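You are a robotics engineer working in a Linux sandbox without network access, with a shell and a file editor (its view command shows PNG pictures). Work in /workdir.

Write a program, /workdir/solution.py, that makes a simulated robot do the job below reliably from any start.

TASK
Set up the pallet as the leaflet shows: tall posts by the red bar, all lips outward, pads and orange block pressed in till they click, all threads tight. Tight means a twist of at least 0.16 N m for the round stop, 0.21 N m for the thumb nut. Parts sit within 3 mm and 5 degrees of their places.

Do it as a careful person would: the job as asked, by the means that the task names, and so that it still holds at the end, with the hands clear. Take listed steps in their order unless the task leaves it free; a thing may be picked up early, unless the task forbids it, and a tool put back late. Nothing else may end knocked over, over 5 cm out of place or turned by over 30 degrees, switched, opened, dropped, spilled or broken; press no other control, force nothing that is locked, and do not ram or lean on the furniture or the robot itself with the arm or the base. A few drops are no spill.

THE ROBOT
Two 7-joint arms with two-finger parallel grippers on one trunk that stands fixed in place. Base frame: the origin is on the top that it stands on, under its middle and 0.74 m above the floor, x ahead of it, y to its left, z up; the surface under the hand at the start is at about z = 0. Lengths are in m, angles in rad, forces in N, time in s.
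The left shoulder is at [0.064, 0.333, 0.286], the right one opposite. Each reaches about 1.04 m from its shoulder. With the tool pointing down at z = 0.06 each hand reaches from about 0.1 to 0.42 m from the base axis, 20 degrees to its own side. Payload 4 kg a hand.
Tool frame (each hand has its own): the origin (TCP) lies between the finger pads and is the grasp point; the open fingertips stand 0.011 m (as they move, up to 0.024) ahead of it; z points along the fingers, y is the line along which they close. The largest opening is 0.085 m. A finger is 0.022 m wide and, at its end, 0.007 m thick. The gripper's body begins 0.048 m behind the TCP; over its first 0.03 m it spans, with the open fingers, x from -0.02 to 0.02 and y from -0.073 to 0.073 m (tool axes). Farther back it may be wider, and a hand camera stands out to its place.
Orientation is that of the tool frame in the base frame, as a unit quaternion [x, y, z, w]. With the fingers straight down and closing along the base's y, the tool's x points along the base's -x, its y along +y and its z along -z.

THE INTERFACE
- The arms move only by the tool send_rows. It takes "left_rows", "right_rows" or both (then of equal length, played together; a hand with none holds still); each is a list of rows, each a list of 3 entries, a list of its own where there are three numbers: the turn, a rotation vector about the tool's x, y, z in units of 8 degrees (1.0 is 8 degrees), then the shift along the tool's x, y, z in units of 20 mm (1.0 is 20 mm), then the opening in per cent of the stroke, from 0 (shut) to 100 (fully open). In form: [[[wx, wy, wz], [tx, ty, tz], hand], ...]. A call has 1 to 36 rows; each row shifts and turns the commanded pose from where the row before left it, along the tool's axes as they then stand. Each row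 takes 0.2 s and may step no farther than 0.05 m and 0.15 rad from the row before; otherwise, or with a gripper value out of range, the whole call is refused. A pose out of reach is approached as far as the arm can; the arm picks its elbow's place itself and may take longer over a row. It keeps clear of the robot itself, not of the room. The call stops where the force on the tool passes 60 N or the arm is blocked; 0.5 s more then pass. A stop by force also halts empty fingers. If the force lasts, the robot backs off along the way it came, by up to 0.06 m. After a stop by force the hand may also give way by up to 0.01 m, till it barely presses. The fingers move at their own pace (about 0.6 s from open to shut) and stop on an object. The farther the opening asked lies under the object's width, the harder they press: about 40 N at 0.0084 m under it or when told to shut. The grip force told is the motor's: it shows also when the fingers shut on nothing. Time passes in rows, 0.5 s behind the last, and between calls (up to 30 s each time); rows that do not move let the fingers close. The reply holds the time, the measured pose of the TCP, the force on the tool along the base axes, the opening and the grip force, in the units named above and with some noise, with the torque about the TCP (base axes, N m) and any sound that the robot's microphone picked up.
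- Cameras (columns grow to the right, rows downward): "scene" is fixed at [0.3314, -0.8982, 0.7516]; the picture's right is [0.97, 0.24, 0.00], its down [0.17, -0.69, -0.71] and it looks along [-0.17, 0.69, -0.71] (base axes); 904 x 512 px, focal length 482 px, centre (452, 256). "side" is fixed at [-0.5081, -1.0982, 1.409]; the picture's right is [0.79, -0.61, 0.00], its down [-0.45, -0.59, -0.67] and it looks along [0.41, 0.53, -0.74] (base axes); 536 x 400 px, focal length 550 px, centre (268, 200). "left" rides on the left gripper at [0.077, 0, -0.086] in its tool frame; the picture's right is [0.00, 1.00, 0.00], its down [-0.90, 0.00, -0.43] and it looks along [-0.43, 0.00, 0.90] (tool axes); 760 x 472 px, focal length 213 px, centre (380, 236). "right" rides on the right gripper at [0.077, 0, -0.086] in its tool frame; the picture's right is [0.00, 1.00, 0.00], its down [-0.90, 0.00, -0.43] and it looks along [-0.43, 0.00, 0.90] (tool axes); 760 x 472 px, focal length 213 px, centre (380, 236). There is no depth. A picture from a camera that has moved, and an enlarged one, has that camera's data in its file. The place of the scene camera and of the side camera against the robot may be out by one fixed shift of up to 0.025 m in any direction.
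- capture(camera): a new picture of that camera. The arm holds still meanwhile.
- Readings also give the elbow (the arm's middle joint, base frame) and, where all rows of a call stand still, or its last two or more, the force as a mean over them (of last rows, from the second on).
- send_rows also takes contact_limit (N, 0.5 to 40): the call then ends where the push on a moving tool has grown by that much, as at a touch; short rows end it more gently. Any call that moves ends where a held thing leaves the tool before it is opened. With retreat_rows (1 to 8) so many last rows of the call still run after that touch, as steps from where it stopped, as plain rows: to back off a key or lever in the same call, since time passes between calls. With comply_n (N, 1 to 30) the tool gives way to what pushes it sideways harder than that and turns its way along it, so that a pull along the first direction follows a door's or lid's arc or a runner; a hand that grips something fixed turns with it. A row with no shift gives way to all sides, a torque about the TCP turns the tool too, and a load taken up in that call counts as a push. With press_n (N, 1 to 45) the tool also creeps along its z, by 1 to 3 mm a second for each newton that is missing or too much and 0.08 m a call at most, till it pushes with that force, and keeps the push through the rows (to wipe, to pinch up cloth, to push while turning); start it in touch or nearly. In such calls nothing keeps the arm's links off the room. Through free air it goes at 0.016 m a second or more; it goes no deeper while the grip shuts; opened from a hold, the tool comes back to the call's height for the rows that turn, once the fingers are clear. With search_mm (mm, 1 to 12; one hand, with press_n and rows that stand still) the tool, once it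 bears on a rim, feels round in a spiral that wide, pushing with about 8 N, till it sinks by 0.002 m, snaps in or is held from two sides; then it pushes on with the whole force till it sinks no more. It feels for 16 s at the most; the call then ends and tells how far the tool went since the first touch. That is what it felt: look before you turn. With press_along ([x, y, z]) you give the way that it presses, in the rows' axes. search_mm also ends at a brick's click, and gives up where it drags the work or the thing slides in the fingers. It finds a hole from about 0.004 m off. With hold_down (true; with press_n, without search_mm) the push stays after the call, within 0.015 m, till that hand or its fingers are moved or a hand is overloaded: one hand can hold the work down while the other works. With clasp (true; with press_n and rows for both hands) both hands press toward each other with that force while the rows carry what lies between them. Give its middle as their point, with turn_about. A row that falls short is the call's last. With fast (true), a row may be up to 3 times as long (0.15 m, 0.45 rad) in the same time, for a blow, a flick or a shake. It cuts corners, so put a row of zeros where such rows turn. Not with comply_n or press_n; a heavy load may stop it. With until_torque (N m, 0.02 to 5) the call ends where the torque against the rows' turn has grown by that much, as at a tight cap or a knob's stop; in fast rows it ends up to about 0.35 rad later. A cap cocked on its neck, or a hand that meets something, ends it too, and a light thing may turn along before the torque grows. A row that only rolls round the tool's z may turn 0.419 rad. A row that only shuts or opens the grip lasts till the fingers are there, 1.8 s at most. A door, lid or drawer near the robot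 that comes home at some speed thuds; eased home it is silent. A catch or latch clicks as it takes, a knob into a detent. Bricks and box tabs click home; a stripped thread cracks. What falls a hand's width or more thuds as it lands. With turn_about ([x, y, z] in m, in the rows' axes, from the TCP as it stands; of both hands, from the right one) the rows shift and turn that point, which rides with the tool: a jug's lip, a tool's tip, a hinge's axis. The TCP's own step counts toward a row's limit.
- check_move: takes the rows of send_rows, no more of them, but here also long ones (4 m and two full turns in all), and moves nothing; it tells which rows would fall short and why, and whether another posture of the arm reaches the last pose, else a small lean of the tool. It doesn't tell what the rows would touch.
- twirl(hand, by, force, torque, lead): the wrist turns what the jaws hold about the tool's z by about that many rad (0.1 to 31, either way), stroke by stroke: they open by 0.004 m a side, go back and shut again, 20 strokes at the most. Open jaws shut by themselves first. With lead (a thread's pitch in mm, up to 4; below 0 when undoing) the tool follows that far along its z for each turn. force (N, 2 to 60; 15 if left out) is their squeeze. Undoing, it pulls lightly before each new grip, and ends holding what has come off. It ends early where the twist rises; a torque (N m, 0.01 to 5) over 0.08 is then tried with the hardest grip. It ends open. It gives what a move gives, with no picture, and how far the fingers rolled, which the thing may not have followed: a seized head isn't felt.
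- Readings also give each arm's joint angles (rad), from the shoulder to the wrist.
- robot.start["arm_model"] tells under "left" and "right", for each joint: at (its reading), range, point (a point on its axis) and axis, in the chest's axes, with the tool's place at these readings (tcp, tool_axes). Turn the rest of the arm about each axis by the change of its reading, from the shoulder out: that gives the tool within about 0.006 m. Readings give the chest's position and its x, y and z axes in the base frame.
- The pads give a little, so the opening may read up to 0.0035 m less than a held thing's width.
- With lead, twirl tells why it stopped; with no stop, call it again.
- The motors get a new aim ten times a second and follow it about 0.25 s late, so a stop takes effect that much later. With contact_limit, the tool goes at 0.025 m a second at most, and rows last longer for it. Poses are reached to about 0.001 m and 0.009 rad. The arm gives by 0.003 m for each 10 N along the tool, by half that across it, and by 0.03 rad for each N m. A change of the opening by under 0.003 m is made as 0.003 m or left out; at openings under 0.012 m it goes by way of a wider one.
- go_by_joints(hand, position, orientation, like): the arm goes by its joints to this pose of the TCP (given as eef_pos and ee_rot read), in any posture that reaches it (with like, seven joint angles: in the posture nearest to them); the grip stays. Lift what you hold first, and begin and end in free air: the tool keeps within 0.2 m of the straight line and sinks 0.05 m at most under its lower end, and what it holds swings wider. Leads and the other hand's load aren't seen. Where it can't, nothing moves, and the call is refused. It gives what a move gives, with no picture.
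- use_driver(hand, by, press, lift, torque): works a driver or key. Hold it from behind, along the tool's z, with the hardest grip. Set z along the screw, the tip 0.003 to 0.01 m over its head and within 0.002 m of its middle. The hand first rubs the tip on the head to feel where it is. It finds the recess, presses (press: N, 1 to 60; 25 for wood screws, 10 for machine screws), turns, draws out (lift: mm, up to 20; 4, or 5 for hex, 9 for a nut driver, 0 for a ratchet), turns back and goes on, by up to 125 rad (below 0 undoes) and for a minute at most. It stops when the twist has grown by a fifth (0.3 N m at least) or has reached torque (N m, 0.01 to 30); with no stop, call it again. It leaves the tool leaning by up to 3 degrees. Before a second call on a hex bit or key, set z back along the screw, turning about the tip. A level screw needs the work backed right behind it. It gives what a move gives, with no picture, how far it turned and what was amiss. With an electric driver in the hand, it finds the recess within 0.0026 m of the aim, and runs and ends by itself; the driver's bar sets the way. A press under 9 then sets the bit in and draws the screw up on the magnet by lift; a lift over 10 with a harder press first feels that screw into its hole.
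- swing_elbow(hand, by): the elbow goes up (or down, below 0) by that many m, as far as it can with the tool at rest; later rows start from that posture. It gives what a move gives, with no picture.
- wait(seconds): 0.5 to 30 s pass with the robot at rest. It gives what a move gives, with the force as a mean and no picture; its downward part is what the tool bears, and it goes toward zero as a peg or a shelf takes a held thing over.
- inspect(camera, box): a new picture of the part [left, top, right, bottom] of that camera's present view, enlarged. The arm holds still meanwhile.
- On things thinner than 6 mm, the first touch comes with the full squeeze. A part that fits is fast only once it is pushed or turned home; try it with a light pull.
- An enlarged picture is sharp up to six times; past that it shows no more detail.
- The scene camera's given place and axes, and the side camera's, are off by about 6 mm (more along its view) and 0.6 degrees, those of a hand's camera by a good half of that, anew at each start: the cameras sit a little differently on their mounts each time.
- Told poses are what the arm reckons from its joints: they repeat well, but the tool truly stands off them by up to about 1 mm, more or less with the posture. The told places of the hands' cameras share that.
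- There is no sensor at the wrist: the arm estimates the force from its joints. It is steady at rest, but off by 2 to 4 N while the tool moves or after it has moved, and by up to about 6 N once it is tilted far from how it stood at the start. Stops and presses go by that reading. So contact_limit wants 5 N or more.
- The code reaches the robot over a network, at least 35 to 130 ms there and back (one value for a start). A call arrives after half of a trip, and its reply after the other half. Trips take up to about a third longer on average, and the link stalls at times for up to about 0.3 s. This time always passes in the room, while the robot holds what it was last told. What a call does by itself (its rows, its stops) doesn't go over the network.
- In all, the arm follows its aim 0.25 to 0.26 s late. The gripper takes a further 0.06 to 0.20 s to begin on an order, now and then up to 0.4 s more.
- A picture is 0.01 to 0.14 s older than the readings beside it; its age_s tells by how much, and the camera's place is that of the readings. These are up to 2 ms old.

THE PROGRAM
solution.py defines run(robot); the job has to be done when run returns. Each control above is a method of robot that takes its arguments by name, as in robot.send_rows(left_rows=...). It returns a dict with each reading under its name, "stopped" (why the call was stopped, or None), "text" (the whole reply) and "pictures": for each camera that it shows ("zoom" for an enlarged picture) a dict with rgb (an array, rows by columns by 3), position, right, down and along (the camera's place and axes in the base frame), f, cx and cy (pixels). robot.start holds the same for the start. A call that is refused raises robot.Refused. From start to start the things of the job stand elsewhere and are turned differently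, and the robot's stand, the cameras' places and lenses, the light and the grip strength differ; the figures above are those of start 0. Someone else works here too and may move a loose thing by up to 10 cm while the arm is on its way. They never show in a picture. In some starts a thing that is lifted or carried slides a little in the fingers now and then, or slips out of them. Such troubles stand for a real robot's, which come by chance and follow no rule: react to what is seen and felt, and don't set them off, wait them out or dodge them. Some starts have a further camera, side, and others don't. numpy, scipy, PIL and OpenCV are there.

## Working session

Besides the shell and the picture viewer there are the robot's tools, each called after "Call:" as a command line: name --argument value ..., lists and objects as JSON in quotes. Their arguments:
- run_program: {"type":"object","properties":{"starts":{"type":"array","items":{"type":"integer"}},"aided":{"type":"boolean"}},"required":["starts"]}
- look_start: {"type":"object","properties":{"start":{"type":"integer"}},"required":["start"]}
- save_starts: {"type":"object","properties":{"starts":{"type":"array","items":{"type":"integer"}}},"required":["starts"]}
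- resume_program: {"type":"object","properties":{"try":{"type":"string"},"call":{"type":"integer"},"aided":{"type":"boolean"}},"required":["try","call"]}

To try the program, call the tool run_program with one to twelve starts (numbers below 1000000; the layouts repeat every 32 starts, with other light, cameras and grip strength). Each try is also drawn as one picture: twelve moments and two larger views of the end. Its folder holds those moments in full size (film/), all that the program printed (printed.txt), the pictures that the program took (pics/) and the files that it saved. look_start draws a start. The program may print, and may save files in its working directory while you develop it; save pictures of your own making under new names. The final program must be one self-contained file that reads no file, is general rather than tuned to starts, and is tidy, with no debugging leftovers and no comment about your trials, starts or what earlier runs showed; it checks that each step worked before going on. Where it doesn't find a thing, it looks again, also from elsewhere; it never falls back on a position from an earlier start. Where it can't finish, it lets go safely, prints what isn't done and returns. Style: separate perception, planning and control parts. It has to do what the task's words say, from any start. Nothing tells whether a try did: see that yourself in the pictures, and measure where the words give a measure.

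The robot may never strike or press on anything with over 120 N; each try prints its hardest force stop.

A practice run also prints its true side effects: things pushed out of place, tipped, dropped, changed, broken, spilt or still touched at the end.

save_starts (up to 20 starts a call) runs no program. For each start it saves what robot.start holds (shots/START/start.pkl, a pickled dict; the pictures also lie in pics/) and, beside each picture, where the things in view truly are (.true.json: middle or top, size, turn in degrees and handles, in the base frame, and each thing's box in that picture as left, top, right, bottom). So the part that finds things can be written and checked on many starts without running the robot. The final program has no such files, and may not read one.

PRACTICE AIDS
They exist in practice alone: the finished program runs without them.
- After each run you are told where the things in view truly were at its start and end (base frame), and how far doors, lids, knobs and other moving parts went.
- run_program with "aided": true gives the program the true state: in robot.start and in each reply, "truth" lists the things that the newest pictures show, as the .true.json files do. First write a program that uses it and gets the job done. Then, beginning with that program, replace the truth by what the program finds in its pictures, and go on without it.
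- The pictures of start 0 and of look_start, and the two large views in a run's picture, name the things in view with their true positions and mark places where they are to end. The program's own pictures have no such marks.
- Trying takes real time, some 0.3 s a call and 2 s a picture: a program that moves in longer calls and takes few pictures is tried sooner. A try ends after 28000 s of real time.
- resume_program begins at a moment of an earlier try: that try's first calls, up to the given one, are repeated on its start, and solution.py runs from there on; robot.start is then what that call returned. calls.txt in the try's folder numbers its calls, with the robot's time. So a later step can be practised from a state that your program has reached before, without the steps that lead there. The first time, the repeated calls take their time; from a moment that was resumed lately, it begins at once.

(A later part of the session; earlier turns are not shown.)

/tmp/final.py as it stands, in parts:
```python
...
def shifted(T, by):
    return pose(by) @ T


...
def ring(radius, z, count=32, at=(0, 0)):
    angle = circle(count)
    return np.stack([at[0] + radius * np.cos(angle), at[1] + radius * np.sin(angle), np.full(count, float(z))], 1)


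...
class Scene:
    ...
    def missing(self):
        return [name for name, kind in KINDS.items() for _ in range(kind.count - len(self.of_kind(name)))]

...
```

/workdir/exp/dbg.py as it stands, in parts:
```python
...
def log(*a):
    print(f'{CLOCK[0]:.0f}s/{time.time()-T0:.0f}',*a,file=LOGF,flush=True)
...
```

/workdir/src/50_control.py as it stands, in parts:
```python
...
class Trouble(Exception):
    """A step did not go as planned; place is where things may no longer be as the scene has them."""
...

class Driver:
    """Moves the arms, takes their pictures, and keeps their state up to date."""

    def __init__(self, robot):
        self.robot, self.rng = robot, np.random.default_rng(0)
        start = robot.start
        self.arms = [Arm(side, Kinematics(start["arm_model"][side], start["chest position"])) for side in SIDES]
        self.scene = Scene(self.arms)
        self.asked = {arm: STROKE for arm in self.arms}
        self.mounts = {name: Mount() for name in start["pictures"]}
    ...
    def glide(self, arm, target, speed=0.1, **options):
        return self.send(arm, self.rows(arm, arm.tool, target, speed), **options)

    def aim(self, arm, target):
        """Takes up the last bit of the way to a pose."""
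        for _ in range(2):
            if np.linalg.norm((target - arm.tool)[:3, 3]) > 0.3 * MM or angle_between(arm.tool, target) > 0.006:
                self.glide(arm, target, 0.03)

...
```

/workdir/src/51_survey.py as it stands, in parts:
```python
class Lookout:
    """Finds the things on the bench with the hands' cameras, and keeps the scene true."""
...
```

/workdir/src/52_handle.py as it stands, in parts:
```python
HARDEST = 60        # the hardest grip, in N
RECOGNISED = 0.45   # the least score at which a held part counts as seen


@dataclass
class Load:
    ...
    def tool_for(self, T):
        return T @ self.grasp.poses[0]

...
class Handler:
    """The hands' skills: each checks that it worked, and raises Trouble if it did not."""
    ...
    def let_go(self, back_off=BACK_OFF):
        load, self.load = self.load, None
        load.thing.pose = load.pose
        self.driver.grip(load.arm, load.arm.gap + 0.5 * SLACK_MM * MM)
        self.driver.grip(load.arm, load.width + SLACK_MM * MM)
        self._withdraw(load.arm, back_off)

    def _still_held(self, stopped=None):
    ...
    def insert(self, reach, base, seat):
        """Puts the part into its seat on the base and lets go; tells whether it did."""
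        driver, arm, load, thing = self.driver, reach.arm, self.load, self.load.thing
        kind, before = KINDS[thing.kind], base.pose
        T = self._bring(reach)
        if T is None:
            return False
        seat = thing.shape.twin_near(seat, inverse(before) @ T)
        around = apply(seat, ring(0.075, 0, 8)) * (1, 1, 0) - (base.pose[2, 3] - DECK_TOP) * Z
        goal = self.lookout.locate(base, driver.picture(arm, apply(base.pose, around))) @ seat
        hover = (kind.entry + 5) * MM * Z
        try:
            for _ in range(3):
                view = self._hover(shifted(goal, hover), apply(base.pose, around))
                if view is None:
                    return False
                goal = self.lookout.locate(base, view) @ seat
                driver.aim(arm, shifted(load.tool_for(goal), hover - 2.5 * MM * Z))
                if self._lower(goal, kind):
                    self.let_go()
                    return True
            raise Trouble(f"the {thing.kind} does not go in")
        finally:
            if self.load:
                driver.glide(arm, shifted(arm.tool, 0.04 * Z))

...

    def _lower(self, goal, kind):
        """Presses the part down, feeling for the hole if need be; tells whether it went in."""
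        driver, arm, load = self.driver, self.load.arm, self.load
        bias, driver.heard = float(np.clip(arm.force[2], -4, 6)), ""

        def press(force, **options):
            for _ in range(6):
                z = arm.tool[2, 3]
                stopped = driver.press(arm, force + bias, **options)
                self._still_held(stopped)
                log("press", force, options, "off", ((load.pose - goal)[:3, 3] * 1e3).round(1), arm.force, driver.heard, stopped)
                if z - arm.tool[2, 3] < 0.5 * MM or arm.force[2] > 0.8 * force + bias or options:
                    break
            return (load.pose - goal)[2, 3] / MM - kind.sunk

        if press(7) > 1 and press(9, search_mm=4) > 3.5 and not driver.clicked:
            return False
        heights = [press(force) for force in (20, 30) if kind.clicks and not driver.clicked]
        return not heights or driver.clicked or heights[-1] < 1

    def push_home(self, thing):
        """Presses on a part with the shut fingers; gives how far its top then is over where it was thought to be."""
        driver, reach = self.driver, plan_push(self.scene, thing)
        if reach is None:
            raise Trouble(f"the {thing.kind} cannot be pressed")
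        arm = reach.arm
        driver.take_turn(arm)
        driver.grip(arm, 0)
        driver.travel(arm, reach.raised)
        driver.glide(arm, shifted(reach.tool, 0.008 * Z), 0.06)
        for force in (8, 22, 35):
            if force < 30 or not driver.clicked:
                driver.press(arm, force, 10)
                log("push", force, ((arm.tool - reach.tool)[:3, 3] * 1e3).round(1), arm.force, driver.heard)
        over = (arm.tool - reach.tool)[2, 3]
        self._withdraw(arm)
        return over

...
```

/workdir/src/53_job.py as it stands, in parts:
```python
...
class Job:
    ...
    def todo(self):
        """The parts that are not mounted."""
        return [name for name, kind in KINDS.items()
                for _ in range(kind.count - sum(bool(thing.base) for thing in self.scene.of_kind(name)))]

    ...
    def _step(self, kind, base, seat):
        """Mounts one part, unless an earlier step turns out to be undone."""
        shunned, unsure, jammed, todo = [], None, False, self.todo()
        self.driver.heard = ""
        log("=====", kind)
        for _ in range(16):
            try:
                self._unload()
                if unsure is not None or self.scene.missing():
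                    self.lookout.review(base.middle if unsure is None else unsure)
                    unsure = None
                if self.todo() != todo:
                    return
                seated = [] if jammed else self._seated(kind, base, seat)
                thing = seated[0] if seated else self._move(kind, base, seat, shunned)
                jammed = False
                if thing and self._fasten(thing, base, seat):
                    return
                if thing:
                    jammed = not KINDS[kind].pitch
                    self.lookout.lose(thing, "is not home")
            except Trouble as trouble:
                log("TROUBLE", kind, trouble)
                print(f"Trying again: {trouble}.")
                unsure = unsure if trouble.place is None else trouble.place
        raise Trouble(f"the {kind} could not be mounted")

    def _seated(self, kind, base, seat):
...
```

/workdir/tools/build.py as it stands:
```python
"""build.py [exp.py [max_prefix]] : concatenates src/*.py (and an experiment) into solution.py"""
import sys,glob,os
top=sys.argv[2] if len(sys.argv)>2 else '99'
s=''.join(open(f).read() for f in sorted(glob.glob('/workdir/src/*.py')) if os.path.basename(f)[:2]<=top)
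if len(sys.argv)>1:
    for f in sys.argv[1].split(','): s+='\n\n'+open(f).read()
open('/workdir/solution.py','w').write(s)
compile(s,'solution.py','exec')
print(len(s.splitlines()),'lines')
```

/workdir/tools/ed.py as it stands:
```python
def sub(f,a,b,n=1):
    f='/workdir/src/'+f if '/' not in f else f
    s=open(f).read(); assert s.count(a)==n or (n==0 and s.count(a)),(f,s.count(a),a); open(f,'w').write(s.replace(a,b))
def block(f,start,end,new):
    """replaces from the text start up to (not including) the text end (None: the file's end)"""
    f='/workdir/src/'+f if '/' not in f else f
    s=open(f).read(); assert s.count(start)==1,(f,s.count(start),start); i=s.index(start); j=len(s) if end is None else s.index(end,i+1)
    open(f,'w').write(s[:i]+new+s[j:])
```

```bash
cd /workdir && cat src/11_parts.py && cat src/51_survey.py && cat exp/dbg.py exp/full.py exp/res2.py && head -c 1500 exp/state71.py && ls && cat /tmp/srch.py
```

```text
def deck_shape():
    angle = np.linspace(-np.pi / 2, np.pi / 2, 13)
    outline = np.vstack([np.column_stack([65 + 85 * np.cos(angle), 85 * np.sin(angle)]), [(-150, 85), (-150, -85)]])
    edges = [loft(*[np.column_stack([outline, np.full(len(outline), z)]) for z in (-14, 0)]),
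             rim(rectangle(24.4, 10.4, 0, (-8, 0)))]
    edges += [rim(rectangle(20.4, 20.4, 0, (x, y))) for x in (-68, 52) for y in (-56, 56)]
    plate = box((-150, -85, -14), (65, 85, 0)) + rod((65, 0, -14), (65, 0, 0), 84.5)
    studs = joined(rod((-128, y, 0), (-128, y, 32), 3) for y in (28, -28)) + rod((112, 0, 0), (112, 0, 16), 4)
    return Shape("cream", plate, edges, 2.5, unseen=studs + box((-135, -70, -26), (100, 70, -10)))


def post_shape(height):
    profile = np.array([(-19, 0), (19, 0), (19, height + 20), (14, height + 20), (9, height + 13.5), (9, height),
                        (-19, height)])
    edges = [loft(*[np.column_stack([np.full(len(profile), x), profile]) for x in (-17, 17)]),
             loft(rectangle(16.6, 16.6, -12), rectangle(20, 20, -10.3), rectangle(20, 20, 0)),
             rim(ring(4.2, height, 16, (0, -3)))]
    solids = (box((-17, -19, 0), (17, 19, height)) + box((-17, 9, height - 2), (17, 19, height + 14))
              + box((-17, 14, height), (17, 19, height + 20)) + box((-9.5, -9.5, -12), (9.5, 9.5, 2)))
    return Shape("cream", solids, edges)


def pad_shape():
    edges = [lathe((2.85, -7), (3.85, -5.75), (3.85, 0), (8.8, 0), (8.8, 9.2), (7.7, 10.8))]
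    return Shape("blue", rod((0, 0, 0), (0, 0, 10.6), 8.8) + rod((0, 0, -6.8), (0, 0, 2), 3.8), edges, 1, folds=0)


def block_shape():
    edges = [loft(rectangle(38, 22, 0, corner=0.5), rectangle(40, 24, 1, corner=1.5),
                  rectangle(40, 24, 11, corner=1.5), rectangle(38, 22, 12, corner=0.5)),
             loft(rectangle(24, 10, -8), rectangle(24, 10, 0)), rim(ring(6.6, 12, 24))]
    return Shape("orange", box((-20, -12, 0), (20, 12, 12)) + box((-12, -5, -8), (12, 5, 2)), edges, folds=2)


def bar_shape():
    edges = [loft(rectangle(24, 100, -10, corner=4), rectangle(24, 100, 10, corner=4))]
    edges += [rim(ring(3.6, 10 * up, 16, (0, y))[::up]) for up in (1, -1) for y in (28, -28)]
    return Shape("red", box((-12, -49.5, -10), (12, 49.5, 10)), edges, folds=2, flips=True)


def stop_shape():
    edges = [lathe((17.5, 0), (17.5, 57.7), (15.2, 60)), rim(ring(4.3, 0, 16)[::-1]), rim(ring(5, 60, 16)),
             groove(17.5, 17.3)]
    return Shape("cream", rod((0, 0, 0), (0, 0, 60), 17.5), edges, folds=0)


def nut_shape():
    lobes = 13 + 0.9 * np.cos(np.arange(48) * np.pi / 3)
    edges = [loft(ring(lobes, 4, 48), ring(lobes, 17, 48)), lathe((8, 0), (8, 4)),
             rim(ring(3.3, 17, 16)), rim(ring(3.3, 0, 16)[::-1])]
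    return Shape("black", rod((0, 0, 4), (0, 0, 17), 13.2) + rod((0, 0, 0), (0, 0, 6), 8), edges, folds=8)


def tray_shape(length, width, height):
    edges = [loft(rectangle(length, width, 0, corner=8), rectangle(length, width, height, corner=8))]
    return Shape("slate", box((-length / 2, -width / 2, 0), (length / 2, width / 2, height)), edges, 3,
                 folds=4 if length == width else 2)


def leaflet_shape():
    """A card that leans back along y over its flat foot."""
    lean = pose((0, -95, 1), rot(X * np.radians(62)))
    edges = [loft(*[apply(lean, rectangle(420, 298, z, (0, 149))) for z in (-1, 1)])]
    card = box((-210, 0, -3), (210, 298, 1)).moved(pose(lean[:3, 3] * MM, lean[:3, :3]))
    foot, prop = box((-210, -96, -2), (210, 96, 2)), box((-130, -5, 0), (130, 75, 160))
    return Shape("cream", foot + card, edges, 6, unseen=prop)


# The bench's top, and what stands about it: x points to its back, y along it to the wall.
BENCH = np.array([0.425, 0.65])
BENCH_TOP = Shape("bench", box((-425, -650, -30), (425, 650, 0)),
                  [loft(*[rectangle(850, 1300, z) for z in (-30, 0)])], 12)
BINS = box((248, -530, 310), (430, -390, 416)) + box((248, 390, 310), (430, 530, 416))
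ROOM = (box((410, -1500, -100), (900, 1500, 1500)) + box((-1500, 670, -100), (900, 1200, 1500)) + BINS
        + box((-425, -1500, -100), (425, -720, 150)) + box((150, -1500, 0), (425, -720, 700)))

DECK, DECK_TOP = deck_shape(), 26 * MM
# The deck's top, and the holes, label and screws on it.
DECK_FACE = box((-147, -82, -0.1), (65, 82, 0)) + rod((65, 0, -0.1), (65, 0, 0), 82)
DECK_MARKS = joined(box((x - a, y - b, -1), (x + a, y + b, 0)) for x, y, a, b in [
    (-68, 56, 10, 10), (-68, -56, 10, 10), (52, 56, 10, 10), (52, -56, 10, 10), (-8, 0, 12, 5), (-8, -68, 20, 8),
    (-130, 70, 4, 4), (-130, -70, 4, 4), (-70, 0, 4, 4), (55, 0, 4, 4)]) + DECK.bulk[2:5]
# The large things: their shape, the height of its origin, and the heights at which to look for it.
LARGE = {"leaflet": (leaflet_shape(), 0, (0.001, 0.05, 0.1, 0.15, 0.2, 0.25)), "deck": (DECK, DECK_TOP, (0.025,)),
         "pad board": (tray_shape(210, 180, 14), 0, (0.013,)), "post holder": (tray_shape(170, 170, 18), 0, (0.017,))}
FLOORS = np.array([0, 6, 14, 18, 26]) * MM
LOBES = turn(Z, np.pi / 8)[:3, :3]


@dataclass(eq=False)
class Kind:
    """A sort of part. Lengths are in mm."""
    shape: Shape
    count: int
    pinches: list       # where fingers can press: closing axis, width, middle, half breadth, half height, cost
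    rests: list         # how it can be set down: which way is then up, and how shaky that is
    top: tuple          # the middle of the face that is up when it is mounted
    entry: float        # how far above its seat it meets its hole or stud
    sunk: float         # how far above its seat it may stay under a light push
    fussy: float = 1.0  # how much a leaning hand is to be shunned when it is put in
    clicks: bool = False
    pitch: float = 0.0
    tight: float = 0.0  # the least twist that its thread has to bear, in N m
    stem: float = 0.0   # the width of a pinch that leaves the rest of it free for the other hand


def post_kind(height):
    middle = height / 2
    return Kind(post_shape(height), 2, [(X, 34, middle * Z, 19, middle, 0), (Y, 38, middle * Z, 17, middle, 1)],
                [(Z, 1.2), (X, 0), (-X, 0), (Y, 0), (-Y, 0)], (0, -6, height), entry=12, sunk=2)


KINDS = {
    "block": Kind(block_shape(), 1, [(Y, 24, 6 * Z, 18, 5, 0), (X, 40, 6 * Z, 10, 5, 0.3)],
                  [(Z, 1), (X, 1.5), (-Z, 0)], (0, 0, 12), entry=8, sunk=2, fussy=4, clicks=True),
    "bar": Kind(bar_shape(), 1, [(X, 24, 0 * Y, 45, 10, 0), (Z, 20, 0 * Y, 45, 12, 0),
                                 (X, 24, 34 * Y, 12, 10, 1.2), (Z, 20, 34 * Y, 12, 12, 1.2)],
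                [(Z, 0), (X, 0), (Y, 2)], (0, 0, 10), entry=32, sunk=2, fussy=2),
    "nut": Kind(nut_shape(), 2, [(LOBES @ X, 26, 10.5 * Z, 5, 6.5, 0)], [(Z, 0), (LOBES @ X, 1)], (0, 0, 17),
                entry=12, sunk=7, fussy=2, pitch=1.0, tight=0.21),
    "stop": Kind(stop_shape(), 1, [(X, 35, 29 * Z, 0, 28, 0), (Z, 60, 30 * Z, 10, 10, 6)], [(Z, 0.5), (X, 1)],
                 (0, 0, 60), entry=16, sunk=8, pitch=1.25, tight=0.16),
    "tall post": post_kind(52),
    "short post": post_kind(30),
    "pad": Kind(pad_shape(), 4, [(X, 18, 4.7 * Z, 0, 4.7, 0), (X, 8, -3 * Z, 0, 3, 0)], [(Z, 1), (X, 0.5), (-Z, 0)],
                (0, 0, 11), entry=7, sunk=2, fussy=6, clicks=True, stem=8),
}
SHAPES = {name: kind.shape for name, kind in KINDS.items()}


class Lookout:
    """Finds the things on the bench with the hands' cameras, and keeps the scene true."""

    def __init__(self, driver):
        self.driver, self.scene = driver, driver.scene

    def survey(self):
        """Finds the room, the large things and then every part."""
        driver, scene = self.driver, self.scene
        scene.bench = find_bench(list(driver.first_views.values()))
        for arm in driver.arms:
            driver.glide(arm, shifted(arm.tool, max(scene.unexplored + 0.05 - arm.tool[2, 3], 0) * Z))
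        ground, views = scene.ground(0.05, 0.04), []
        for arm in driver.arms:
            self._overlook([arm], ground, views, 3)
        scene.bench, scene.doubt = fit(BENCH_TOP, scene.bench, views, (40, 25, 15, 8), LEVEL, doubt=2 * MM)[0], 0.01
        self._add_large(["leaflet"], views)
        self._add_large(["deck"], views)
        scene.unexplored = 0.1
        self._calibrate(views)
        self._add_large(["pad board", "post holder"], views)
        self._complete(scene.ground(0.005, 0.01), views)

    def forget(self):
        """Drops all that a survey has found."""
        for arm in self.driver.arms:
            with contextlib.suppress(Trouble):
                self.driver.park(arm)
        self.scene.forget()
        for mount in self.driver.mounts.values():
            mount.error = np.eye(4)

    def _overlook(self, arms, ground, views, count, distance=0.5):
        """Adds views of the ground from some places, each in enlarged quarters."""
        for _ in range(count):
            arm = self.driver.stand(arms, ground, views, distance)
            size = self.driver.first_views[arm.side].size
            pixels = self.driver.pixels(arm, ground)
            pixels = pixels[((pixels > 0) & (pixels < size)).all(1)]
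            quarters = (pixels > size / 2) @ (1, 2) * (np.ptp(pixels, axis=0) > 0.55 * size).any()
            views += [self.driver.zoom(arm, pixels[quarters == k], 25) for k in range(4) if (quarters == k).sum() > 4]

    def _add_large(self, kinds, views):
        for _ in range(4):
            while kinds:
                found = [find_large(kind, views, self.scene) for kind in kinds]
                thing = max(found, key=lambda thing: thing.score * thing.shape.radius)
                log("large", thing.kind, round(thing.score, 2), eul(thing.pose))
                if thing.score < 0.36:
                    break
                self.scene.things.append(thing)
                kinds.remove(thing.kind)
            if not kinds:
                return
            self._overlook(self.driver.arms, thing.outline, views, 1)
            self._overlook(self.driver.arms, self.scene.ground(0.05, 0.04), views, 1)
        raise Trouble(f"the {kinds[0]} was not found")

    def _calibrate(self, views):
        """Learns how each hand's camera sits, from the deck as it looks from several sides."""
        driver, deck = self.driver, self.scene.deck
        targets = apply(deck.pose, DECK.points[DECK.points[:, 2] > -MM][::12]) + MM * Z
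        slack = (0.02, 0.02, 0.7 * MM, 0.001, 0.001, 0.5)
        for arm in sorted(driver.arms, key=lambda arm: arm is not driver.working):
            close = []
            for _ in range(4):
                driver.stand([arm], targets, close, 0.26, variety=0.7)
                close.append(driver.picture(arm, deck.corners))
            deck.pose, score = fit(DECK, deck.pose, close, (9, 6, 4, 3, 2, 1.2, 0.8, 0.6), slack,
                                   doubt=0.35 * MM, mount=driver.mounts[arm.side])
            log("calibrated", eul(deck.pose), round(score, 2), (twist_between(np.eye(4), driver.mounts[arm.side].error) * 1e3).round(1))
            if score < 0.6:
                raise Trouble("the deck does not look as it should")
            deck.pose = pose((*deck.pose[:2, 3], DECK_TOP), frame(Z, deck.pose[:3, 1]))
            views.extend(close)

    def _complete(self, ground, views):
        """Finds the parts that are missing from the scene: on that ground, then anywhere."""
        scene = self.scene
        for attempt in range(7):
            spots = find_spots(scene.missing(), ground, views, scene, attempt)
            log("spots", [(s.colour, (s.place * 1e3).round().astype(int).tolist()) for s in spots])
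            self._study(spots)
            views += [view for spot in spots for view in spot.views]
            self._identify([spot for spot in spots if len(spot.views) >= 2], max(SURE - 0.06 * attempt, 0.58))
            if not scene.missing():
                scene.unexplored = 0
                return
            if attempt:
                ground = scene.ground(0.005, 0.01)
            self._overlook(self.driver.arms, ground[::len(ground) // 300 + 1] + 5 * MM * Z, views, 2, 0.4)
        raise Trouble(f"not found: {', '.join(scene.missing())}")

    def _study(self, spots):
        """Takes close views of each spot from several sides."""
        for _ in range(4 + len(spots)):
            wanted = [spot for spot in spots if len(spot.views) < 3]
            if not wanted:
                break
            earlier = [view for spot in wanted for view in spot.views]
            arm = self.driver.stand(self.driver.arms, np.array([spot.place for spot in wanted]), earlier, 0.3)
            eye = (arm.tool @ CAMERA)[:3, 3]
            screens = (self.scene.screens() + self.scene.robot()).clear_of(eye)
            for spot in spots:
                size = max(shape.radius for shape in SHAPES.values() if shape.colour == spot.colour)
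                around = spot.place + np.concatenate([ring(size, 0, 8), [size * Z, 0 * Z]])
                pixels = self.driver.pixels(arm, around)
                near, clear = np.linalg.norm(spot.place - eye) < 0.42, screens.hide(around, eye).mean() < 0.35
                framed = self.driver.first_views[arm.side].inside(pixels).mean() > 0.7
                if len(spot.views) < 5 and near and clear and framed:
                    spot.views.append(self.driver.zoom(arm, pixels))

    def _identify(self, spots, least):
        """Adds the parts that lie at the spots to the scene, the surest first."""
        scene, found = self.scene, []
        for spot in spots:
            kinds = [kind for kind in dict.fromkeys(scene.missing()) if SHAPES[kind].colour == spot.colour]
            found.append(recognise(spot, kinds, scene))
            log("found", found[-1].kind, round(found[-1].score, 2), eul(found[-1].pose), [v.number for v in spot.views])
        for thing in sorted(found, key=by_score, reverse=True):
            is_new = scene.bulk().distance(thing.middle[None])[0] > 0
            if thing.score > least and thing.kind in scene.missing() and is_new:
                scene.things.append(thing)

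    def review(self, place, radius=0.22, distance=0.38):
        """Looks over the surroundings of a place, and finds again whatever has left its own."""
        driver, scene = self.driver, self.scene
        for arm in driver.arms:
            driver.park(arm)
        scene.unexplored = 0.1
        ground, views = scene.around(place, radius), []
        self._overlook(driver.arms, ground[::len(ground) // 200 + 1], views, 2, distance)
        for thing in [thing for thing in scene.things if thing.kind in LARGE]:
            if unmatched(thing, views, scene):
                self._overlook(driver.arms, thing.outline, views, 2)
            if unmatched(thing, views, scene):
                self._find_again(thing, views)
        for thing in [thing for thing in scene.things if thing.kind in KINDS]:
            if unmatched(thing, views, scene) if thing.base else any(gone(thing, view, scene) for view in views):
                log("gone", thing.kind)
                scene.remove(thing)
        self._complete(ground, views)

    def _find_again(self, thing, views):
        """Finds a large thing that has been moved, with what is mounted on it."""
        scene = self.scene
        load = [thing] + [other for other in scene.things if thing is scene.deck and other.base]
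        scene.things[:] = [other for other in scene.things if other not in load]
        try:
            self._add_large([thing.kind], views)
            T = scene.things.pop().pose
        finally:
            scene.things += load
        scene.move(thing, T)

    def confirm(self, arm, thing):
        """From close by, checks that nothing has been moved, and finds a part's pose exactly."""
        driver, scene = self.driver, self.scene
        whole = driver.zoom(arm, np.array([(0, 0), driver.first_views[arm.side].size]))
        missed = [other for other in scene.loose() if gone(other, whole, scene)]
        if missed:
            self.lose(missed[0])
        view = driver.picture(arm, thing.corners)
        T, score = track(thing, view, scene, RESTING)
        log("confirm", thing.kind, round(score, 2), view.number, (twist_between(thing.pose, T) * 1e3).round(1))
        if score < 0.6:
            self.lose(thing)
        thing.pose = T

    def lose(self, thing, why="is not where it was"):
        if thing.kind in KINDS:
            self.scene.remove(thing)
        raise Trouble(f"the {thing.kind} {why}", thing.middle)

    def locate(self, base, view):
        """The pose of the deck or of a post on it as that view shows it; the scene follows."""
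        scene, deck = self.scene, self.scene.deck
        T, score = track_deck(view, scene)
        log("locate deck", round(score, 2), view.number, (twist_between(deck.pose, T) * 1e3).round(1))
        if score < 0.5:
            self.lose(deck)
        scene.move(deck, T)
        seen = T
        if base is not deck:
            seen, score = track(base, view, scene, MOUNTED, reach=2)
            log("locate post", round(score, 2), (twist_between(base.pose, seen) * 1e3).round(1))
        scene.move(deck, pose((*T[:2, 3], DECK_TOP), frame(Z, T[:3, 1])))
        if base is not deck and score < 0.6:
            self.lose(base)
        return seen
import resource,pickle,time,traceback,warnings
warnings.simplefilter("ignore")
np.set_printoptions(precision=3,suppress=True,linewidth=200)
LOGF=open('log.txt','w'); CLOCK=[0.0]; LAST=[None]; T0=time.time()
def log(*a):
    print(f'{CLOCK[0]:.0f}s/{time.time()-T0:.0f}',*a,file=LOGF,flush=True)
def eul(T): return f"{(T[:3,3]*1e3).round(1)}{Rotation.from_matrix(T[:3,:3]).as_euler('xyz',degrees=True).round(1)}"
_read0=Driver._read
def _read1(self,reply):
    CLOCK[0]=reply['time_s']; LAST[0]={k:v for k,v in reply.items() if k!='pictures'}; return _read0(self,reply)
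Driver._read=_read1
REC=[]
_view0=Driver._view
def _view1(self,camera,picture):
    v=_view0(self,camera,picture); v.number=len(REC)
    REC.append(dict(camera=camera,time=CLOCK[0],pic={k:(cv2.imencode('.jpg',x,[cv2.IMWRITE_JPEG_QUALITY,97,cv2.IMWRITE_JPEG_SAMPLING_FACTOR,cv2.IMWRITE_JPEG_SAMPLING_FACTOR_444])[1] if k=='rgb' else x) for k,x in picture.items()},
        screens=(v.screens.poses,v.screens.halves,v.screens.rounds),arms=[(a.q,a.tool,a.gap) for a in self.arms],mount=v.mount.error.copy()))
    return v
Driver._view=_view1
def dump(robot,**extra):
    pickle.dump(dict(rec=REC,start={k:v for k,v in robot.start.items() if k!='pictures'},**extra),open('rec.pkl','wb'))
_run0=run
JOB=[]
_init0=Job.__init__
def _init1(self,robot): _init0(self,robot); JOB.append(self)
Job.__init__=_init1
def run(robot):
    try: _run0(robot)
    except Exception: log(traceback.format_exc()); print('CRASH')
    finally:
        sc=JOB[0].scene; log('end',resource.getrusage(0).ru_maxrss//1024,'MB cpu',round(time.process_time())); dump(robot,things=[(t.kind,t.pose,t.score) for t in sc.things],bench=sc.bench)
_dinit=Driver.__init__
def _dinit1(self,robot):
    pics={c:robot.capture(camera=c) for c in SIDES}
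    robot.start=dict(robot.wait(seconds=0.5),arm_model=STATE['arm_model'],pictures={c:pics[c]['pictures'][c] for c in SIDES}); robot.start['chest position']=STATE['chest']
    _dinit(self,robot)
Driver.__init__=_dinit1
def _survey1(self):
    sc=self.scene; sc.bench=np.array(STATE['bench']); sc.doubt=0.01; sc.unexplored=0
    for c in SIDES: self.driver.mounts[c].error=np.array(STATE['mounts'][c])
    sc.things=[Thing(k,(SHAPES[k] if k in SHAPES else LARGE[k][0]),np.array(T)) for k,T in STATE['things']]
    for t in sc.things:
        if t.kind in KINDS: t.base=sc.deck
    for t in sc.of_kind('pad'):
        t.base=min(sc.of_kind('tall post')+sc.of_kind('short post'),key=lambda p:np.linalg.norm((p.pose-t.pose)[:2,3]))
    self.lookout.review(np.array([0.295,-0.04,0.05]))
Job._survey=_survey1
STATE={'arm_model': {'left': {'at': [0.5339, 0.68749, -0.10961, 0.72571, 0.07034, 1.73067, 2.53422], 'range': [[-3.05433, 3.05433], [-2.19911, 2.19911], [-3.05433, 3.05433], [0.03491, 2.53073], [-3.05433, 3.05433], [-2.04204, 2.04204], [-3.05433, 3.05433]], 'point': [[0.06, 0.33, -0.1283], [0.0627, 0.3346, 0.0], [0.1809, 0.2722, 0.1626], [0.2921, 0.199, 0.3257], [0.4574, 0.0764, 0.3593], [0.5431, 0.0165, 0.3762], [0.5431, 0.0164, 0.2088]], 'axis': [[0.0, 0.0, -1.0], [0.5089, 0.8608, 0.0], [0.5462, -0.323, 0.7729], [0.5787, 0.8126, -0.0695], [0.8105, -0.5636, 0.1594], [0.5709, 0.821, -0.0001], [0.0001, -0.0002, -1.0]], 'slides': [False, False, False, False, False, False, False], 'tcp': [0.5431, 0.0163, 0.0667], 'tool_axes': [[-1.0, 0.0003, -0.0001], [0.0003, 1.0, -0.0002], [0.0001, -0.0002, -1.0]]}, 'right': {'at': [0.05725, 0.47194, 0.70302, 1.54252, -0.31573, 1.24285, -2.44765], 'range': [[-3.05433, 3.05433], [-2.19911, 2.19911], [-3.05433, 3.05433], [0.03491, 2.53073], [-3.05433, 3.05433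], [-2.04204, 2.04204], [-3.05433, 3.05433]], 'point': [[0.06, -0.33, -0.1283], [0.0603, -0.3354, 0.0], [0.1562, -0.3363, 0.1874], [0.255, -0.3257, 0.3729], [0.4101, -0.4469, 0.304], [0.4874, -0.5109, 0.27], [0.4875, -0.5108, 0.1025]], 'axis': [[0.0, 0.0, 1.0], [-0.0572, 0.9984, 0.0], [-0.4539, -0.026, -0.8907], [0.5313, 0.7946, -0.2939], [-0.7279, 0.6056, 0.3215], [0.6396, 0.7687, 0.0], [-0.0005, 0.0004, 1.0]], 'slides': [False, False, False, False, False, False, False], 'tcp': [0.4876, -0.NOTES.md
bak
exp
pics
runs
shots
solution.py
src
start0
tools
view
import glob,re,collections
import numpy as np
rows=collections.defaultdict(list); n=collections.Counter(); first=collections.defaultdict(list)
for f in sorted(glob.glob('runs/0[234]*/log.txt')):
    L=open(f).read().split('\n'); kind=None; seq=[]
    for i,l in enumerate(L):
        m=re.search(r'gripped ([a-z ]+?) \d',l)
        if m: kind=m.group(1)
        m=re.match(r'(\d+)s/\d+ press (\d+) (\{.*?\}) off \[(.*?)\] \[(.*?)\] (\S*) (.*)',l)
        if m: seq.append((int(m.group(1)),int(m.group(2)),m.group(3)!='{}',np.array(m.group(4).split(),float),np.array(m.group(5).split(),float),m.group(6),m.group(7)))
        elif seq and ' stopped ' not in l:
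            n[kind]+=1
            p7=[s for s in seq if s[1]==7]
            if p7: first[kind].append(p7[-1][3][2])
            if any(s[2] for s in seq): rows[kind].append((f[5:16],seq))
            seq=[]
for k in n: print(k,n[k],'searches',len(rows[k]), 'heights at 7N',np.histogram(first[k],[-9,0,1,2,3,4,5,6,6.5,7,8,10,14,40])[0])
for k in ('pad','block'):
  print('==',k)
  for run,seq in rows[k]:
    j=next(i for i,s in enumerate(seq) if s[2]); a,b=seq[j-1],seq[j]
    why=re.sub(r'stopped in row \d+ \(\w+ hand\): ','',b[6])[:28]
    print(run,a[0],a[3],a[4].round(1),'->',f'{b[0]-a[0]}s',b[3],b[5],why,'| end',seq[-1][1],seq[-1][3][2],seq[-1][5])
```

```bash
cd /workdir && python3 /tmp/srch.py | cut -c1-200
```

```text
block 78 searches 8 heights at 7N [ 7 47 15  0  0  2  1  0  3  2  1  0  0]
bar 75 searches 17 heights at 7N [47 10  1  0  0  0  0  0  0  0  0  0 17]
nut 150 searches 12 heights at 7N [ 0  0  0  1  0  5 97 28  6  1  3  9  0]
stop 73 searches 10 heights at 7N [ 0  0  0  0  2  6 45  6  4  0  0  0 10]
tall post 145 searches 4 heights at 7N [120  21   0   0   0   0   0   0   0   0   1   3   0]
short post 148 searches 2 heights at 7N [95 49  2  0  0  0  0  0  0  0  1  1  0]
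pad 286 searches 18 heights at 7N [ 11 118 130   8   0   2   7   3   2   2   3   0   0]
== pad
022_start35 1836 [-0.2 -0.9  8.2] [0.7 0.4 8.7] -> 8s [ 1.8 -0.3  3.1]  it sank and bears again, or  | end 20 0.8 snap
022_start39 1837 [-0.5 -0.6  6.7] [0.8 1.1 8.2] -> 5s [0.5 0.5 0.5] snap it sank and bears again, or  | end 9 0.5 snap
025_start14 1734 [-0.1  1.3  9.3] [-0.2 -1.8  7.1] -> 5s [-2.4  0.5  4.4]  it sank and bears again, or  | end 20 2.2 snap
025_start15 1406 [0.3 1.4 8.2] [ 0.1 -2.2  7.7] -> 6s [ 2.  -0.7  2.9]  it sank and bears again, or  | end 20 1.3 snap
025_start19 1690 [ 0.5 -0.8  7.9] [-2.4  0.7  5.3] -> 6s [-2.   0.3  3.1]  it sank and bears again, or  | end 20 1.5 snap
025_start19 1760 [ 0.1 -0.8  4.1] [-1.5  0.9  7.1] -> 4s [0.4 0.2 5.3]  the force on the tool passed | end 30 -10.9 
025_start20 1627 [ 1.5 -1.1  6.5] [-1.   0.8  6.3] -> 17s [ 0.5 -0.9  6.4]  None | end 9 6.4 
029_start26 1610 [0.8 0.4 5.6] [ 0.2 -0.9 10.1] -> 10s [-1.9  1.6  0.3]  it sank and bears again, or  | end 20 -0.9 snap
032_start37 1664 [-0.2 -0.7  7.3] [-0.8  0.8  4.6] -> 7s [2.6 0.6 2.1]  it sank and bears again, or  | end 20 0.6 snap
032_start41 1791 [ 1.6 -0.2  5.9] [-0.2 -0.5  8.5] -> 5s [-0.5  1.3  0.6]  it sank and bears again, or  | end 20 -0.8 snap
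033_start48 1511 [0.9 0.7 5.8] [1.2 0.6 6.5] -> 11s [-1.6  2.7  0.7]  it sank and bears again, or  | end 20 -0.7 snap
033_start50 1611 [ 0.6 -0.2  5.7] [-0.6  1.2  7.8] -> 6s [-0.7 -0.8  0.8]  it sank and bears again, or  | end 20 -1.5 snap
034_start54 1880 [ 0.5 -1.4  6.1] [-1.1  0.1  4.8] -> 6s [-1.1  0.8  0.9]  it sank and bears again, or  | end 20 -0.4 snap
034_start60 1738 [0.9 0.1 5. ] [0.1 0.4 5.5] -> 6s [-2.2 -0.  -0.3]  it sank and bears again, or  | end 20 -1.6 snap
037_start67 1492 [-0.5 -1.   5.5] [-0.8  0.3  6.3] -> 13s [3.  0.2 0.7]  it sank and bears again, or  | end 30 -2.7 snap
037_start67 1562 [ 0.9 -0.2  6.2] [-2.1  0.   5.2] -> 9s [-1.5  0.8  0.4]  it sank and bears again, or  | end 20 -0.9 snap
037_start70 1783 [ 0.2 -0.4  6. ] [-1.3 -0.1  7.4] -> 7s [0.9 1.9 0.6]  it sank and bears again, or  | end 20 -0.6 snap
040_start77 1681 [0.4 0.9 5.3] [-0.6  1.7  4.4] -> 6s [-1.5 -1.2  0.5]  it sank and bears again, or  | end 20 -1.6 snap
== block
025_start16 348 [0.8 0.3 8.5] [-1.  -2.3  6.2] -> 5s [0.5 1.3 2.6]  it sank and bears again, or  | end 20 1.4 snap
029_start26 304 [0.6 0.3 6.5] [-0.7 -0.9  9.9] -> 5s [ 0.1 -1.3  0. ]  it sank and bears again, or  | end 20 -1.4 snap
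033_start48 276 [0.2 0.9 7. ] [-0.1  0.6  7.6] -> 8s [-0.4 -1.4  0.4]  it sank and bears again, or  | end 20 -1.1 snap
033_start51 278 [-0.1 -0.2  4.9] [ 0.1 -1.4  5.8] -> 5s [ 1.2  0.2 -1.1]  it sank and bears again, or  | end 20 -3.2 snap
037_start63 277 [ 1.  -0.1  7.7] [-1.3 -2.5  6.4] -> 4s [-0.3  0.   1.9]  it sank and bears again, or  | end 20 0.1 snap
037_start68 402 [ 0.9 -0.5  6.6] [-1.1  0.5  5.6] -> 6s [-1.4 -0.2  0.2]  it sank and bears again, or  | end 20 -0.6 snap
040_start74 254 [-0.5  1.   6.8] [ 1.6 -0.3  6.1] -> 5s [ 0.2 -1.1  0.3]  it sank and bears again, or  | end 20 -1.2 snap
040_start78 278 [0.8 1.2 5.7] [ 0.6 -1.5  5.6] -> 5s [-0.1 -2.1 -0.8]  it sank and bears again, or  | end 20 -2.1 snap
```

```bash
cd /workdir && export PYTHONPATH=$PYTHONPATH:tools OMP_NUM_THREADS=1 && grep -n "^def ring" -A6 src/*.py && cat > /tmp/e1.py <<'EOF'
from ed import *
sub('52_handle.py','''RECOGNISED = 0.45   # the least score at which a held part counts as seen
''','''RECOGNISED = 0.45   # the least score at which a held part counts as seen
# How far beside its aim a part is set down, in turn, till it goes in.
ASIDE = np.vstack([0 * Z, ring(1.4, 0, 3), -ring(1.4, 0, 3), ring(2.4, 0, 12)[1::2]]) * MM
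''')
sub('52_handle.py','''        hover = (kind.entry + 5) * MM * Z
        try:
            for _ in range(3):
''','''        hover, on_deck = (kind.entry + 5) * MM * Z, base is self.scene.deck
        try:
            for aside in ASIDE[:4] if on_deck else ASIDE:
''')
sub('52_handle.py','''                driver.aim(arm, shifted(load.tool_for(goal), hover - 2.5 * MM * Z))
                if self._lower(goal, kind):
                    self.let_go()
                    return True
''','''                driver.aim(arm, shifted(load.tool_for(goal), hover - 2.5 * MM * Z + aside))
                log("aside", (aside * 1e3).round(1))
                if self._lower(goal, kind, may_rub=on_deck):
                    self.let_go()
                    return True
                driver.glide(arm, shifted(arm.tool, hover + (goal - load.pose)[2, 3] * Z), 0.03)
''')
block('52_handle.py','    def _lower(self, goal, kind):','    def push_home(self, thing):','''    def _lower(self, goal, kind, may_rub):
        """Presses the part down; tells whether it went in.

        It rubs round for the hole only on the deck, and only from the rim: a loose post would be wrenched along.
        """
        driver, arm, load = self.driver, self.load.arm, self.load
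        bias, driver.heard = float(np.clip(arm.force[2], -4, 6)), ""

        def press(force, **options):
            """Gives how many mm the part then stands over its seat."""
            for _ in range(6):
                z = arm.tool[2, 3]
                stopped = driver.press(arm, force + bias, **options)
                self._still_held(stopped)
                log("press", force, options, "off", ((load.pose - goal)[:3, 3] * 1e3).round(1), arm.force, driver.heard, stopped)
                if z - arm.tool[2, 3] < 0.5 * MM or arm.force[2] > 0.8 * force + bias or options:
                    break
            return (load.pose - goal)[2, 3] / MM

        height = press(7)
        if height > kind.sunk + 1:
            height = press(9, search_mm=4) if may_rub and height > kind.entry - 2.5 else press(14)
        if height > kind.sunk + 3 and not driver.clicked:
            return False
        heights = [press(force) for force in (20, 30) if kind.clicks and not driver.clicked]
        return not heights or driver.clicked or heights[-1] < kind.sunk

''')
sub('50_control.py','''class Driver:
''','''class NotFound(Trouble):
    """A thing was looked for all over the bench, in vain."""


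class Driver:
''')
sub('51_survey.py','''raise Trouble(f"the {kinds[0]} was not found")''','''raise NotFound(f"the {kinds[0]} was not found")''')
sub('51_survey.py','''raise Trouble(f"not found: {', '.join(scene.missing())}")''','''raise NotFound(f"not found: {', '.join(scene.missing())}")''')
sub('53_job.py','''        shunned, unsure, jammed, todo = [], None, False, self.todo()
''','''        shunned, unsure, jammed, searches, todo = [], None, False, 0, self.todo()
''')
sub('53_job.py','''                log("TROUBLE", kind, trouble)
''','''                log("TROUBLE", kind, trouble)
                searches += isinstance(trouble, NotFound)
                if searches > 4:
                    raise
''')
EOF
cat tools/ed.py; python3 /tmp/e1.py; grep -n "push_home" src/52_handle.py; ls runs | tail -22; ls runs/040_start79; grep -n "===== pad" runs/040_start79/log.txt; tail -c 600 exp/state71.py
```

```text
src/00_base.py:208:def ring(radius, z, count=32, at=(0, 0)):
src/00_base.py-209-    angle = circle(count)
src/00_base.py-210-    return np.stack([at[0] + radius * np.cos(angle), at[1] + radius * np.sin(angle), np.full(count, float(z))], 1)
src/00_base.py-211-
src/00_base.py-212-
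src/00_base.py-213-def rectangle(length, width, z, at=(0, 0), corner=0):
src/00_base.py-214-    """Corners in anticlockwise order, rounded off if asked."""
def sub(f,a,b,n=1):
    f='/workdir/src/'+f if '/' not in f else f
    s=open(f).read(); assert s.count(a)==n or (n==0 and s.count(a)),(f,s.count(a),a); open(f,'w').write(s.replace(a,b))
def block(f,start,end,new):
    """replaces from the text start up to (not including) the text end (None: the file's end)"""
    f='/workdir/src/'+f if '/' not in f else f
    s=open(f).read(); assert s.count(start)==1,(f,s.count(start),start); i=s.index(start); j=len(s) if end is None else s.index(end,i+1)
    open(f,'w').write(s[:i]+new+s[j:])
263:    def push_home(self, thing):
040_start75
040_start76
040_start77
040_start78
040_start79
040_start80
040_start81
040_start82
041_start83
041_start84
041_start85
041_start86
041_start87
041_start88
041_start89
041_start90
041_start91
041_start92
042_start90
043_start90
044_start90
045_start90
calls.txt
film
film.png
log.txt
pics
printed.txt
rec.pkl
solution.py
470:1379s/772 ===== pad
500:1423s/797 ===== pad
530:1472s/826 ===== pad
559:1523s/854 ===== pad
03671329, 0.9999784541285682, -0.0037218455650340604, -0.0011057904985649727], [0.0020938388236030818, 0.003710569668703154, 0.9999909237146677, 0.0008797270491506324], [0.0, 0.0, 0.0, 1.0]], 'left': [[0.9999722072560236, 0.0073116541165946765, -0.0014575423132584617, 0.001092270384950797], [-0.007311483261608713, 0.9999732632438286, 0.00012251531457909423, 0.0018792093220447274], [0.0014583991329092114, -0.00011185511331584727, 0.9999989302796286, -0.0024155381468003037], [0.0, 0.0, 0.0, 1.0]], 'side': [[1.0, 0.0, 0.0, 0.0], [0.0, 1.0, 0.0, 0.0], [0.0, 0.0, 1.0, 0.0], [0.0, 0.0, 0.0, 1.0]]}}
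```

```bash
cd /workdir && export PYTHONPATH=$PYTHONPATH:tools OMP_NUM_THREADS=1 && sed -n 462,500p runs/040_start79/log.txt | cut -c1-200; awk '{ for(i=1;i<=NF;i++) if ($i ~ /^13[78][0-9]\./) {print substr($0,1,150); break} }' runs/040_start79/calls.txt | head -20; head -3 runs/040_start79/calls.txt | cut -c1-200
cat > tools/mkstate.py <<'EOF'
import sys,pickle,numpy as np
run,out=sys.argv[1:3]; drop=sys.argv[3].split(',') if len(sys.argv)>3 else []
d=pickle.load(open(f'runs/{run}/rec.pkl','rb'))
mounts={}
for r in d['rec']: mounts[r['camera']]=np.array(r['mount']).tolist()
S=dict(arm_model=d['start']['arm_model'],chest=list(d['start']['chest position']),bench=np.array(d['bench']).tolist(),things=[(k,np.array(T).tolist()) for k,T,_ in d['things'] if k not in drop],mounts=mounts)
open(out,'w').write('STATE='+repr(S)+'\n')
EOF
python3 tools/mkstate.py 040_start79 exp/state79.py pad; head -c 300 exp/state79.py
```

```text
1366s/764 in hand 0.87 150 [-0.  -1.   0.2 -4.5  2.1 -3.3] 33.9
1366s/765 locate deck 0.92 151 [ 0.5 -0.  -0.   0.1  0.2 -0.3]
1368s/767 in hand 0.92 152 [ 0.1 -0.4  0.1  2.2  4.1 -0.9] 33.9
1368s/767 locate deck 0.85 152 [ 0.2 -0.2 -0.   0.1  0.1 -0.4]
1372s/769 press 7 {} off [ 0.2  0.1 -0.8] [-0.81 -1.84  1.44]  None
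1374s/770 press 7 {} off [ 0.2 -0.  -0.7] [-0.99 -2.79  5.52]  None
1379s/772 locate deck 0.89 153 [-0.2  0.2 -0.1  0.   0.3  0.3]
1379s/772 on seat short post 0.85 153 [ 0.  -0.1 -0.5 -3.1 -0.1 -5.5]
1379s/772 ===== pad
1379s/774 plan left Station cost 1.2 grasp [ 0.   4.  26.8][180.   0. -90.] 0.2 pick 0.0
1382s/775 from [ 1.18  0.67 -0.07  1.36  0.06  1.12  1.7 ] to [ 0.59  0.23 -0.03  1.43  0.03  0.86  1.7 ]
1384s/775 hop right dq 0.04 dp 0.4 [ 0.  0.  0. -0. -0.  0.  0.] None
1384s/775 from [0.62 0.24 0.01 1.43 0.01 0.87 1.72] to [ 0.  -0.2  0.   1.5  0.   0.6  1.7]
1387s/776 hop right dq 0.02 dp 0.6 [ 0. -0.  0. -0.  0.  0. -0.] None
1388s/776 from [ 0.01 -0.2   0.    1.5   0.01  0.6   0.16] to [0.69 0.23 0.   1.6  0.   0.69 0.11]
1390s/777 hop left dq 0.02 dp 0.5 [-0. -0. -0.  0.  0. -0. -0.] None
1390s/777 from [ 0.68  0.23 -0.02  1.6   0.01  0.69  0.1 ] to [ 1.38  0.66 -0.    1.7   0.    0.78  0.06]
1392s/777 hop left dq 0.03 dp 0.5 [-0.  0. -0. -0.  0. -0. -0.] None
1394s/779 confirm pad 0.84 155 [0.4 0.3 0.2 1.6 1.7 2.8]
1397s/780 descent None [-0.1 -0.  -0.   0.6 -2.7  1.8] [ 2.2 -1.1  1. ]
1398s/780 gripped pad 17.1 [ 1.76 -0.99  0.83] 38.6
1401s/783 in hand 0.84 156 [-1.1 -0.5 -0.1 -0.9  2.1  0.2] 17.1
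1401s/783 from [ 1.35  0.64 -0.04  1.68  0.03  0.82  0.03] to [ 0.76  0.44 -0.02  1.88  0.02  0.83  0.02]
1404s/784 hop left dq 0.01 dp 0.7 [ 0.  0.  0. -0. -0.  0.  0.] None
1404s/784 from [ 0.77  0.44 -0.01  1.88  0.01  0.83  0.02] to [ 0.17  0.23 -0.    2.08  0.    0.83  0.  ]
1406s/785 hop left dq 0.01 dp 0.8 [-0.  0.  0. -0. -0.  0.  0.] None
1407s/786 in hand 0.85 157 [ 1.1 -0.3  0.1 -0.8 -9.7 -0. ] 17.1
1407s/787 locate deck 0.94 158 [-1.   0.5  0.   0.1  0.1  0.7]
1407s/787 locate post 0.86 [ 0.1  0.1 -0.   0.5  0.4  2. ]
1410s/789 in hand 0.83 159 [-0.1  0.4 -0.   0.3 -1.7  0. ] 17.1
1410s/789 locate deck 0.91 159 [ 0.2 -0.1  0.   0.2  0.   0.1]
1410s/789 locate post 0.84 [ 0.   0.  -0.   0.5  0.  -1.9]
1414s/791 press 7 {} off [-0.   0.4  1.3] [ 0.48 -0.69  4.74]  None
1416s/793 press 7 {} off [0.3 0.4 1.3] [ 0.22 -0.51  7.83]  None
1418s/794 press 20 {} off [0.3 0.2 0. ] [-3.32 -0.03 19.64] snap None
1423s/797 locate deck 0.94 160 [ 0.  -0.1  0.   0.2 -0.  -0.1]
1423s/797 locate post 0.83 [-0.1 -0.3 -0.  -0.8  0.1  0.6]
1423s/797 on seat pad 0.81 160 [   -0.      0.1     0.7    -0.5    -2.7 -1833. ]
1423s/797 ===== pad
608 1371.7 s send_rows
609 1373.8 s send_rows
610 1375.2 s send_rows
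611 1376.2 s send_rows
612 1377.8 s send_rows
613 1378.8 s wait
614 1378.9 s inspect
615 1381.9 s send_rows
616 1384.2 s go_by_joints
617 1386.6 s go_by_joints
618 1387.6 s send_rows
1 2.0 s send_rows
2 3.3 s send_rows
3 4.7 s go_by_joints
STATE={'arm_model': {'left': {'at': [-0.48695, 0.4208, 0.25744, 1.4851, -0.10996, 1.24931, -2.38429], 'range': [[-3.05433, 3.05433], [-2.19911, 2.19911], [-3.05433, 3.05433], [0.03491, 2.53073], [-3.05433, 3.05433], [-2.04204, 2.04204], [-3.05433, 3.05433]], 'point': [[0.06, 0.33, -0.1283], [0.0575,
```

```bash
cd /workdir && export PYTHONPATH=$PYTHONPATH:tools OMP_NUM_THREADS=1 && cat > exp/inj.py <<'EOF'
ERRS=[(2.0,0,0),(-1.1,1.1,0),(0,-2.4,0),(-1.6,-0.9,0),(1.2,1.2,0),(0,1.5,0)]
ERR=[np.zeros(3)]
_ins=Handler.insert
def _ins1(self,*a):
    ERR[0]=np.array(ERRS.pop(0) if ERRS else (0,0,0))*MM; log('INJECT',ERR[0]*1e3)
    try: return _ins(self,*a)
    finally: ERR[0]=np.zeros(3)
Handler.insert=_ins1
_loc=Lookout.locate
Lookout.locate=lambda self,b,v: shifted(_loc(self,b,v),ERR[0])
EOF
python3 tools/build.py exp/dbg.py,exp/state79.py,exp/res2.py,exp/inj.py,exp/full.py; python3 -c "import ast;ast.parse(open('solution.py').read())"; wc -l solution.py
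```

```text
2825 lines
2825 solution.py
```

Call:
resume_program --try "040_start79" --call 613

```text
start 79: the program ran to its end; ended at 1671 s after 221 calls; force stops 0; side effects: none; picture: runs/046_start79/film.png
truly, at the start (base frame, m): pallet deck middle [0.321, 0.215, 0.03], turned -100.0 degrees; tall post middle [0.438, 0.511, 0.042], turned 144.0 degrees; tall post middle [0.329, 0.446, 0.048], turned -92.0 degrees; short post middle [0.241, 0.539, 0.037], turned -92.0 degrees; short post middle [0.082, 0.47, 0.031], turned 88.0 degrees; end bar middle [0.301, -0.008, 0.024], turned -132.0 degrees; rest pad middle [0.141, 0.084, 0.009], turned -29.0 degrees; rest pad middle [0.228, -0.08, 0.015], turned -90.0 degrees; rest pad middle [0.151, -0.145, 0.009], turned -164.0 degrees; rest pad middle [0.092, -0.084, 0.009], turned -42.0 degrees; data block middle [0.292, -0.237, 0.01], turned -169.0 degrees; round stop middle [0.278, -0.129, 0.031], turned 94.0 degrees; thumb nut middle [0.154, 0.008, 0.009], turned 44.0 degrees; thumb nut middle [0.167, -0.078, 0.009], turned 96.0 degrees; pad board middle [0.29, -0.105, 0.007], turned -90.0 degrees; post holder middle [0.285, 0.493, 0.009], turned -92.0 degrees
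truly, at the end (base frame, m): pallet deck middle [0.321, 0.216, 0.03], turned -100.0 degrees; tall post middle [0.277, 0.293, 0.056], turned 80.0 degrees; tall post middle [0.388, 0.273, 0.056], turned -100.0 degrees; short post middle [0.367, 0.154, 0.045], turned -100.0 degrees; short post middle [0.256, 0.174, 0.045], turned 80.0 degrees; end bar middle [0.343, 0.342, 0.036], turned -100.0 degrees; rest pad middle [0.28, 0.292, 0.08], turned 42.0 degrees; rest pad middle [0.259, 0.174, 0.058], turned -151.0 degrees; rest pad middle [0.364, 0.155, 0.058], turned -107.0 degrees; rest pad middle [0.385, 0.274, 0.08], turned -104.0 degrees; data block middle [0.322, 0.224, 0.028], turned -99.0 degrees; round stop middle [0.301, 0.105, 0.056], turned -74.0 degrees; thumb nut middle [0.371, 0.337, 0.054], turned 178.0 degrees; thumb nut middle [0.315, 0.347, 0.054], turned -5.0 degrees; bushes bin middle [0.663, -0.26, 0.363], turned -90.0 degrees
The pallet is set up.
```

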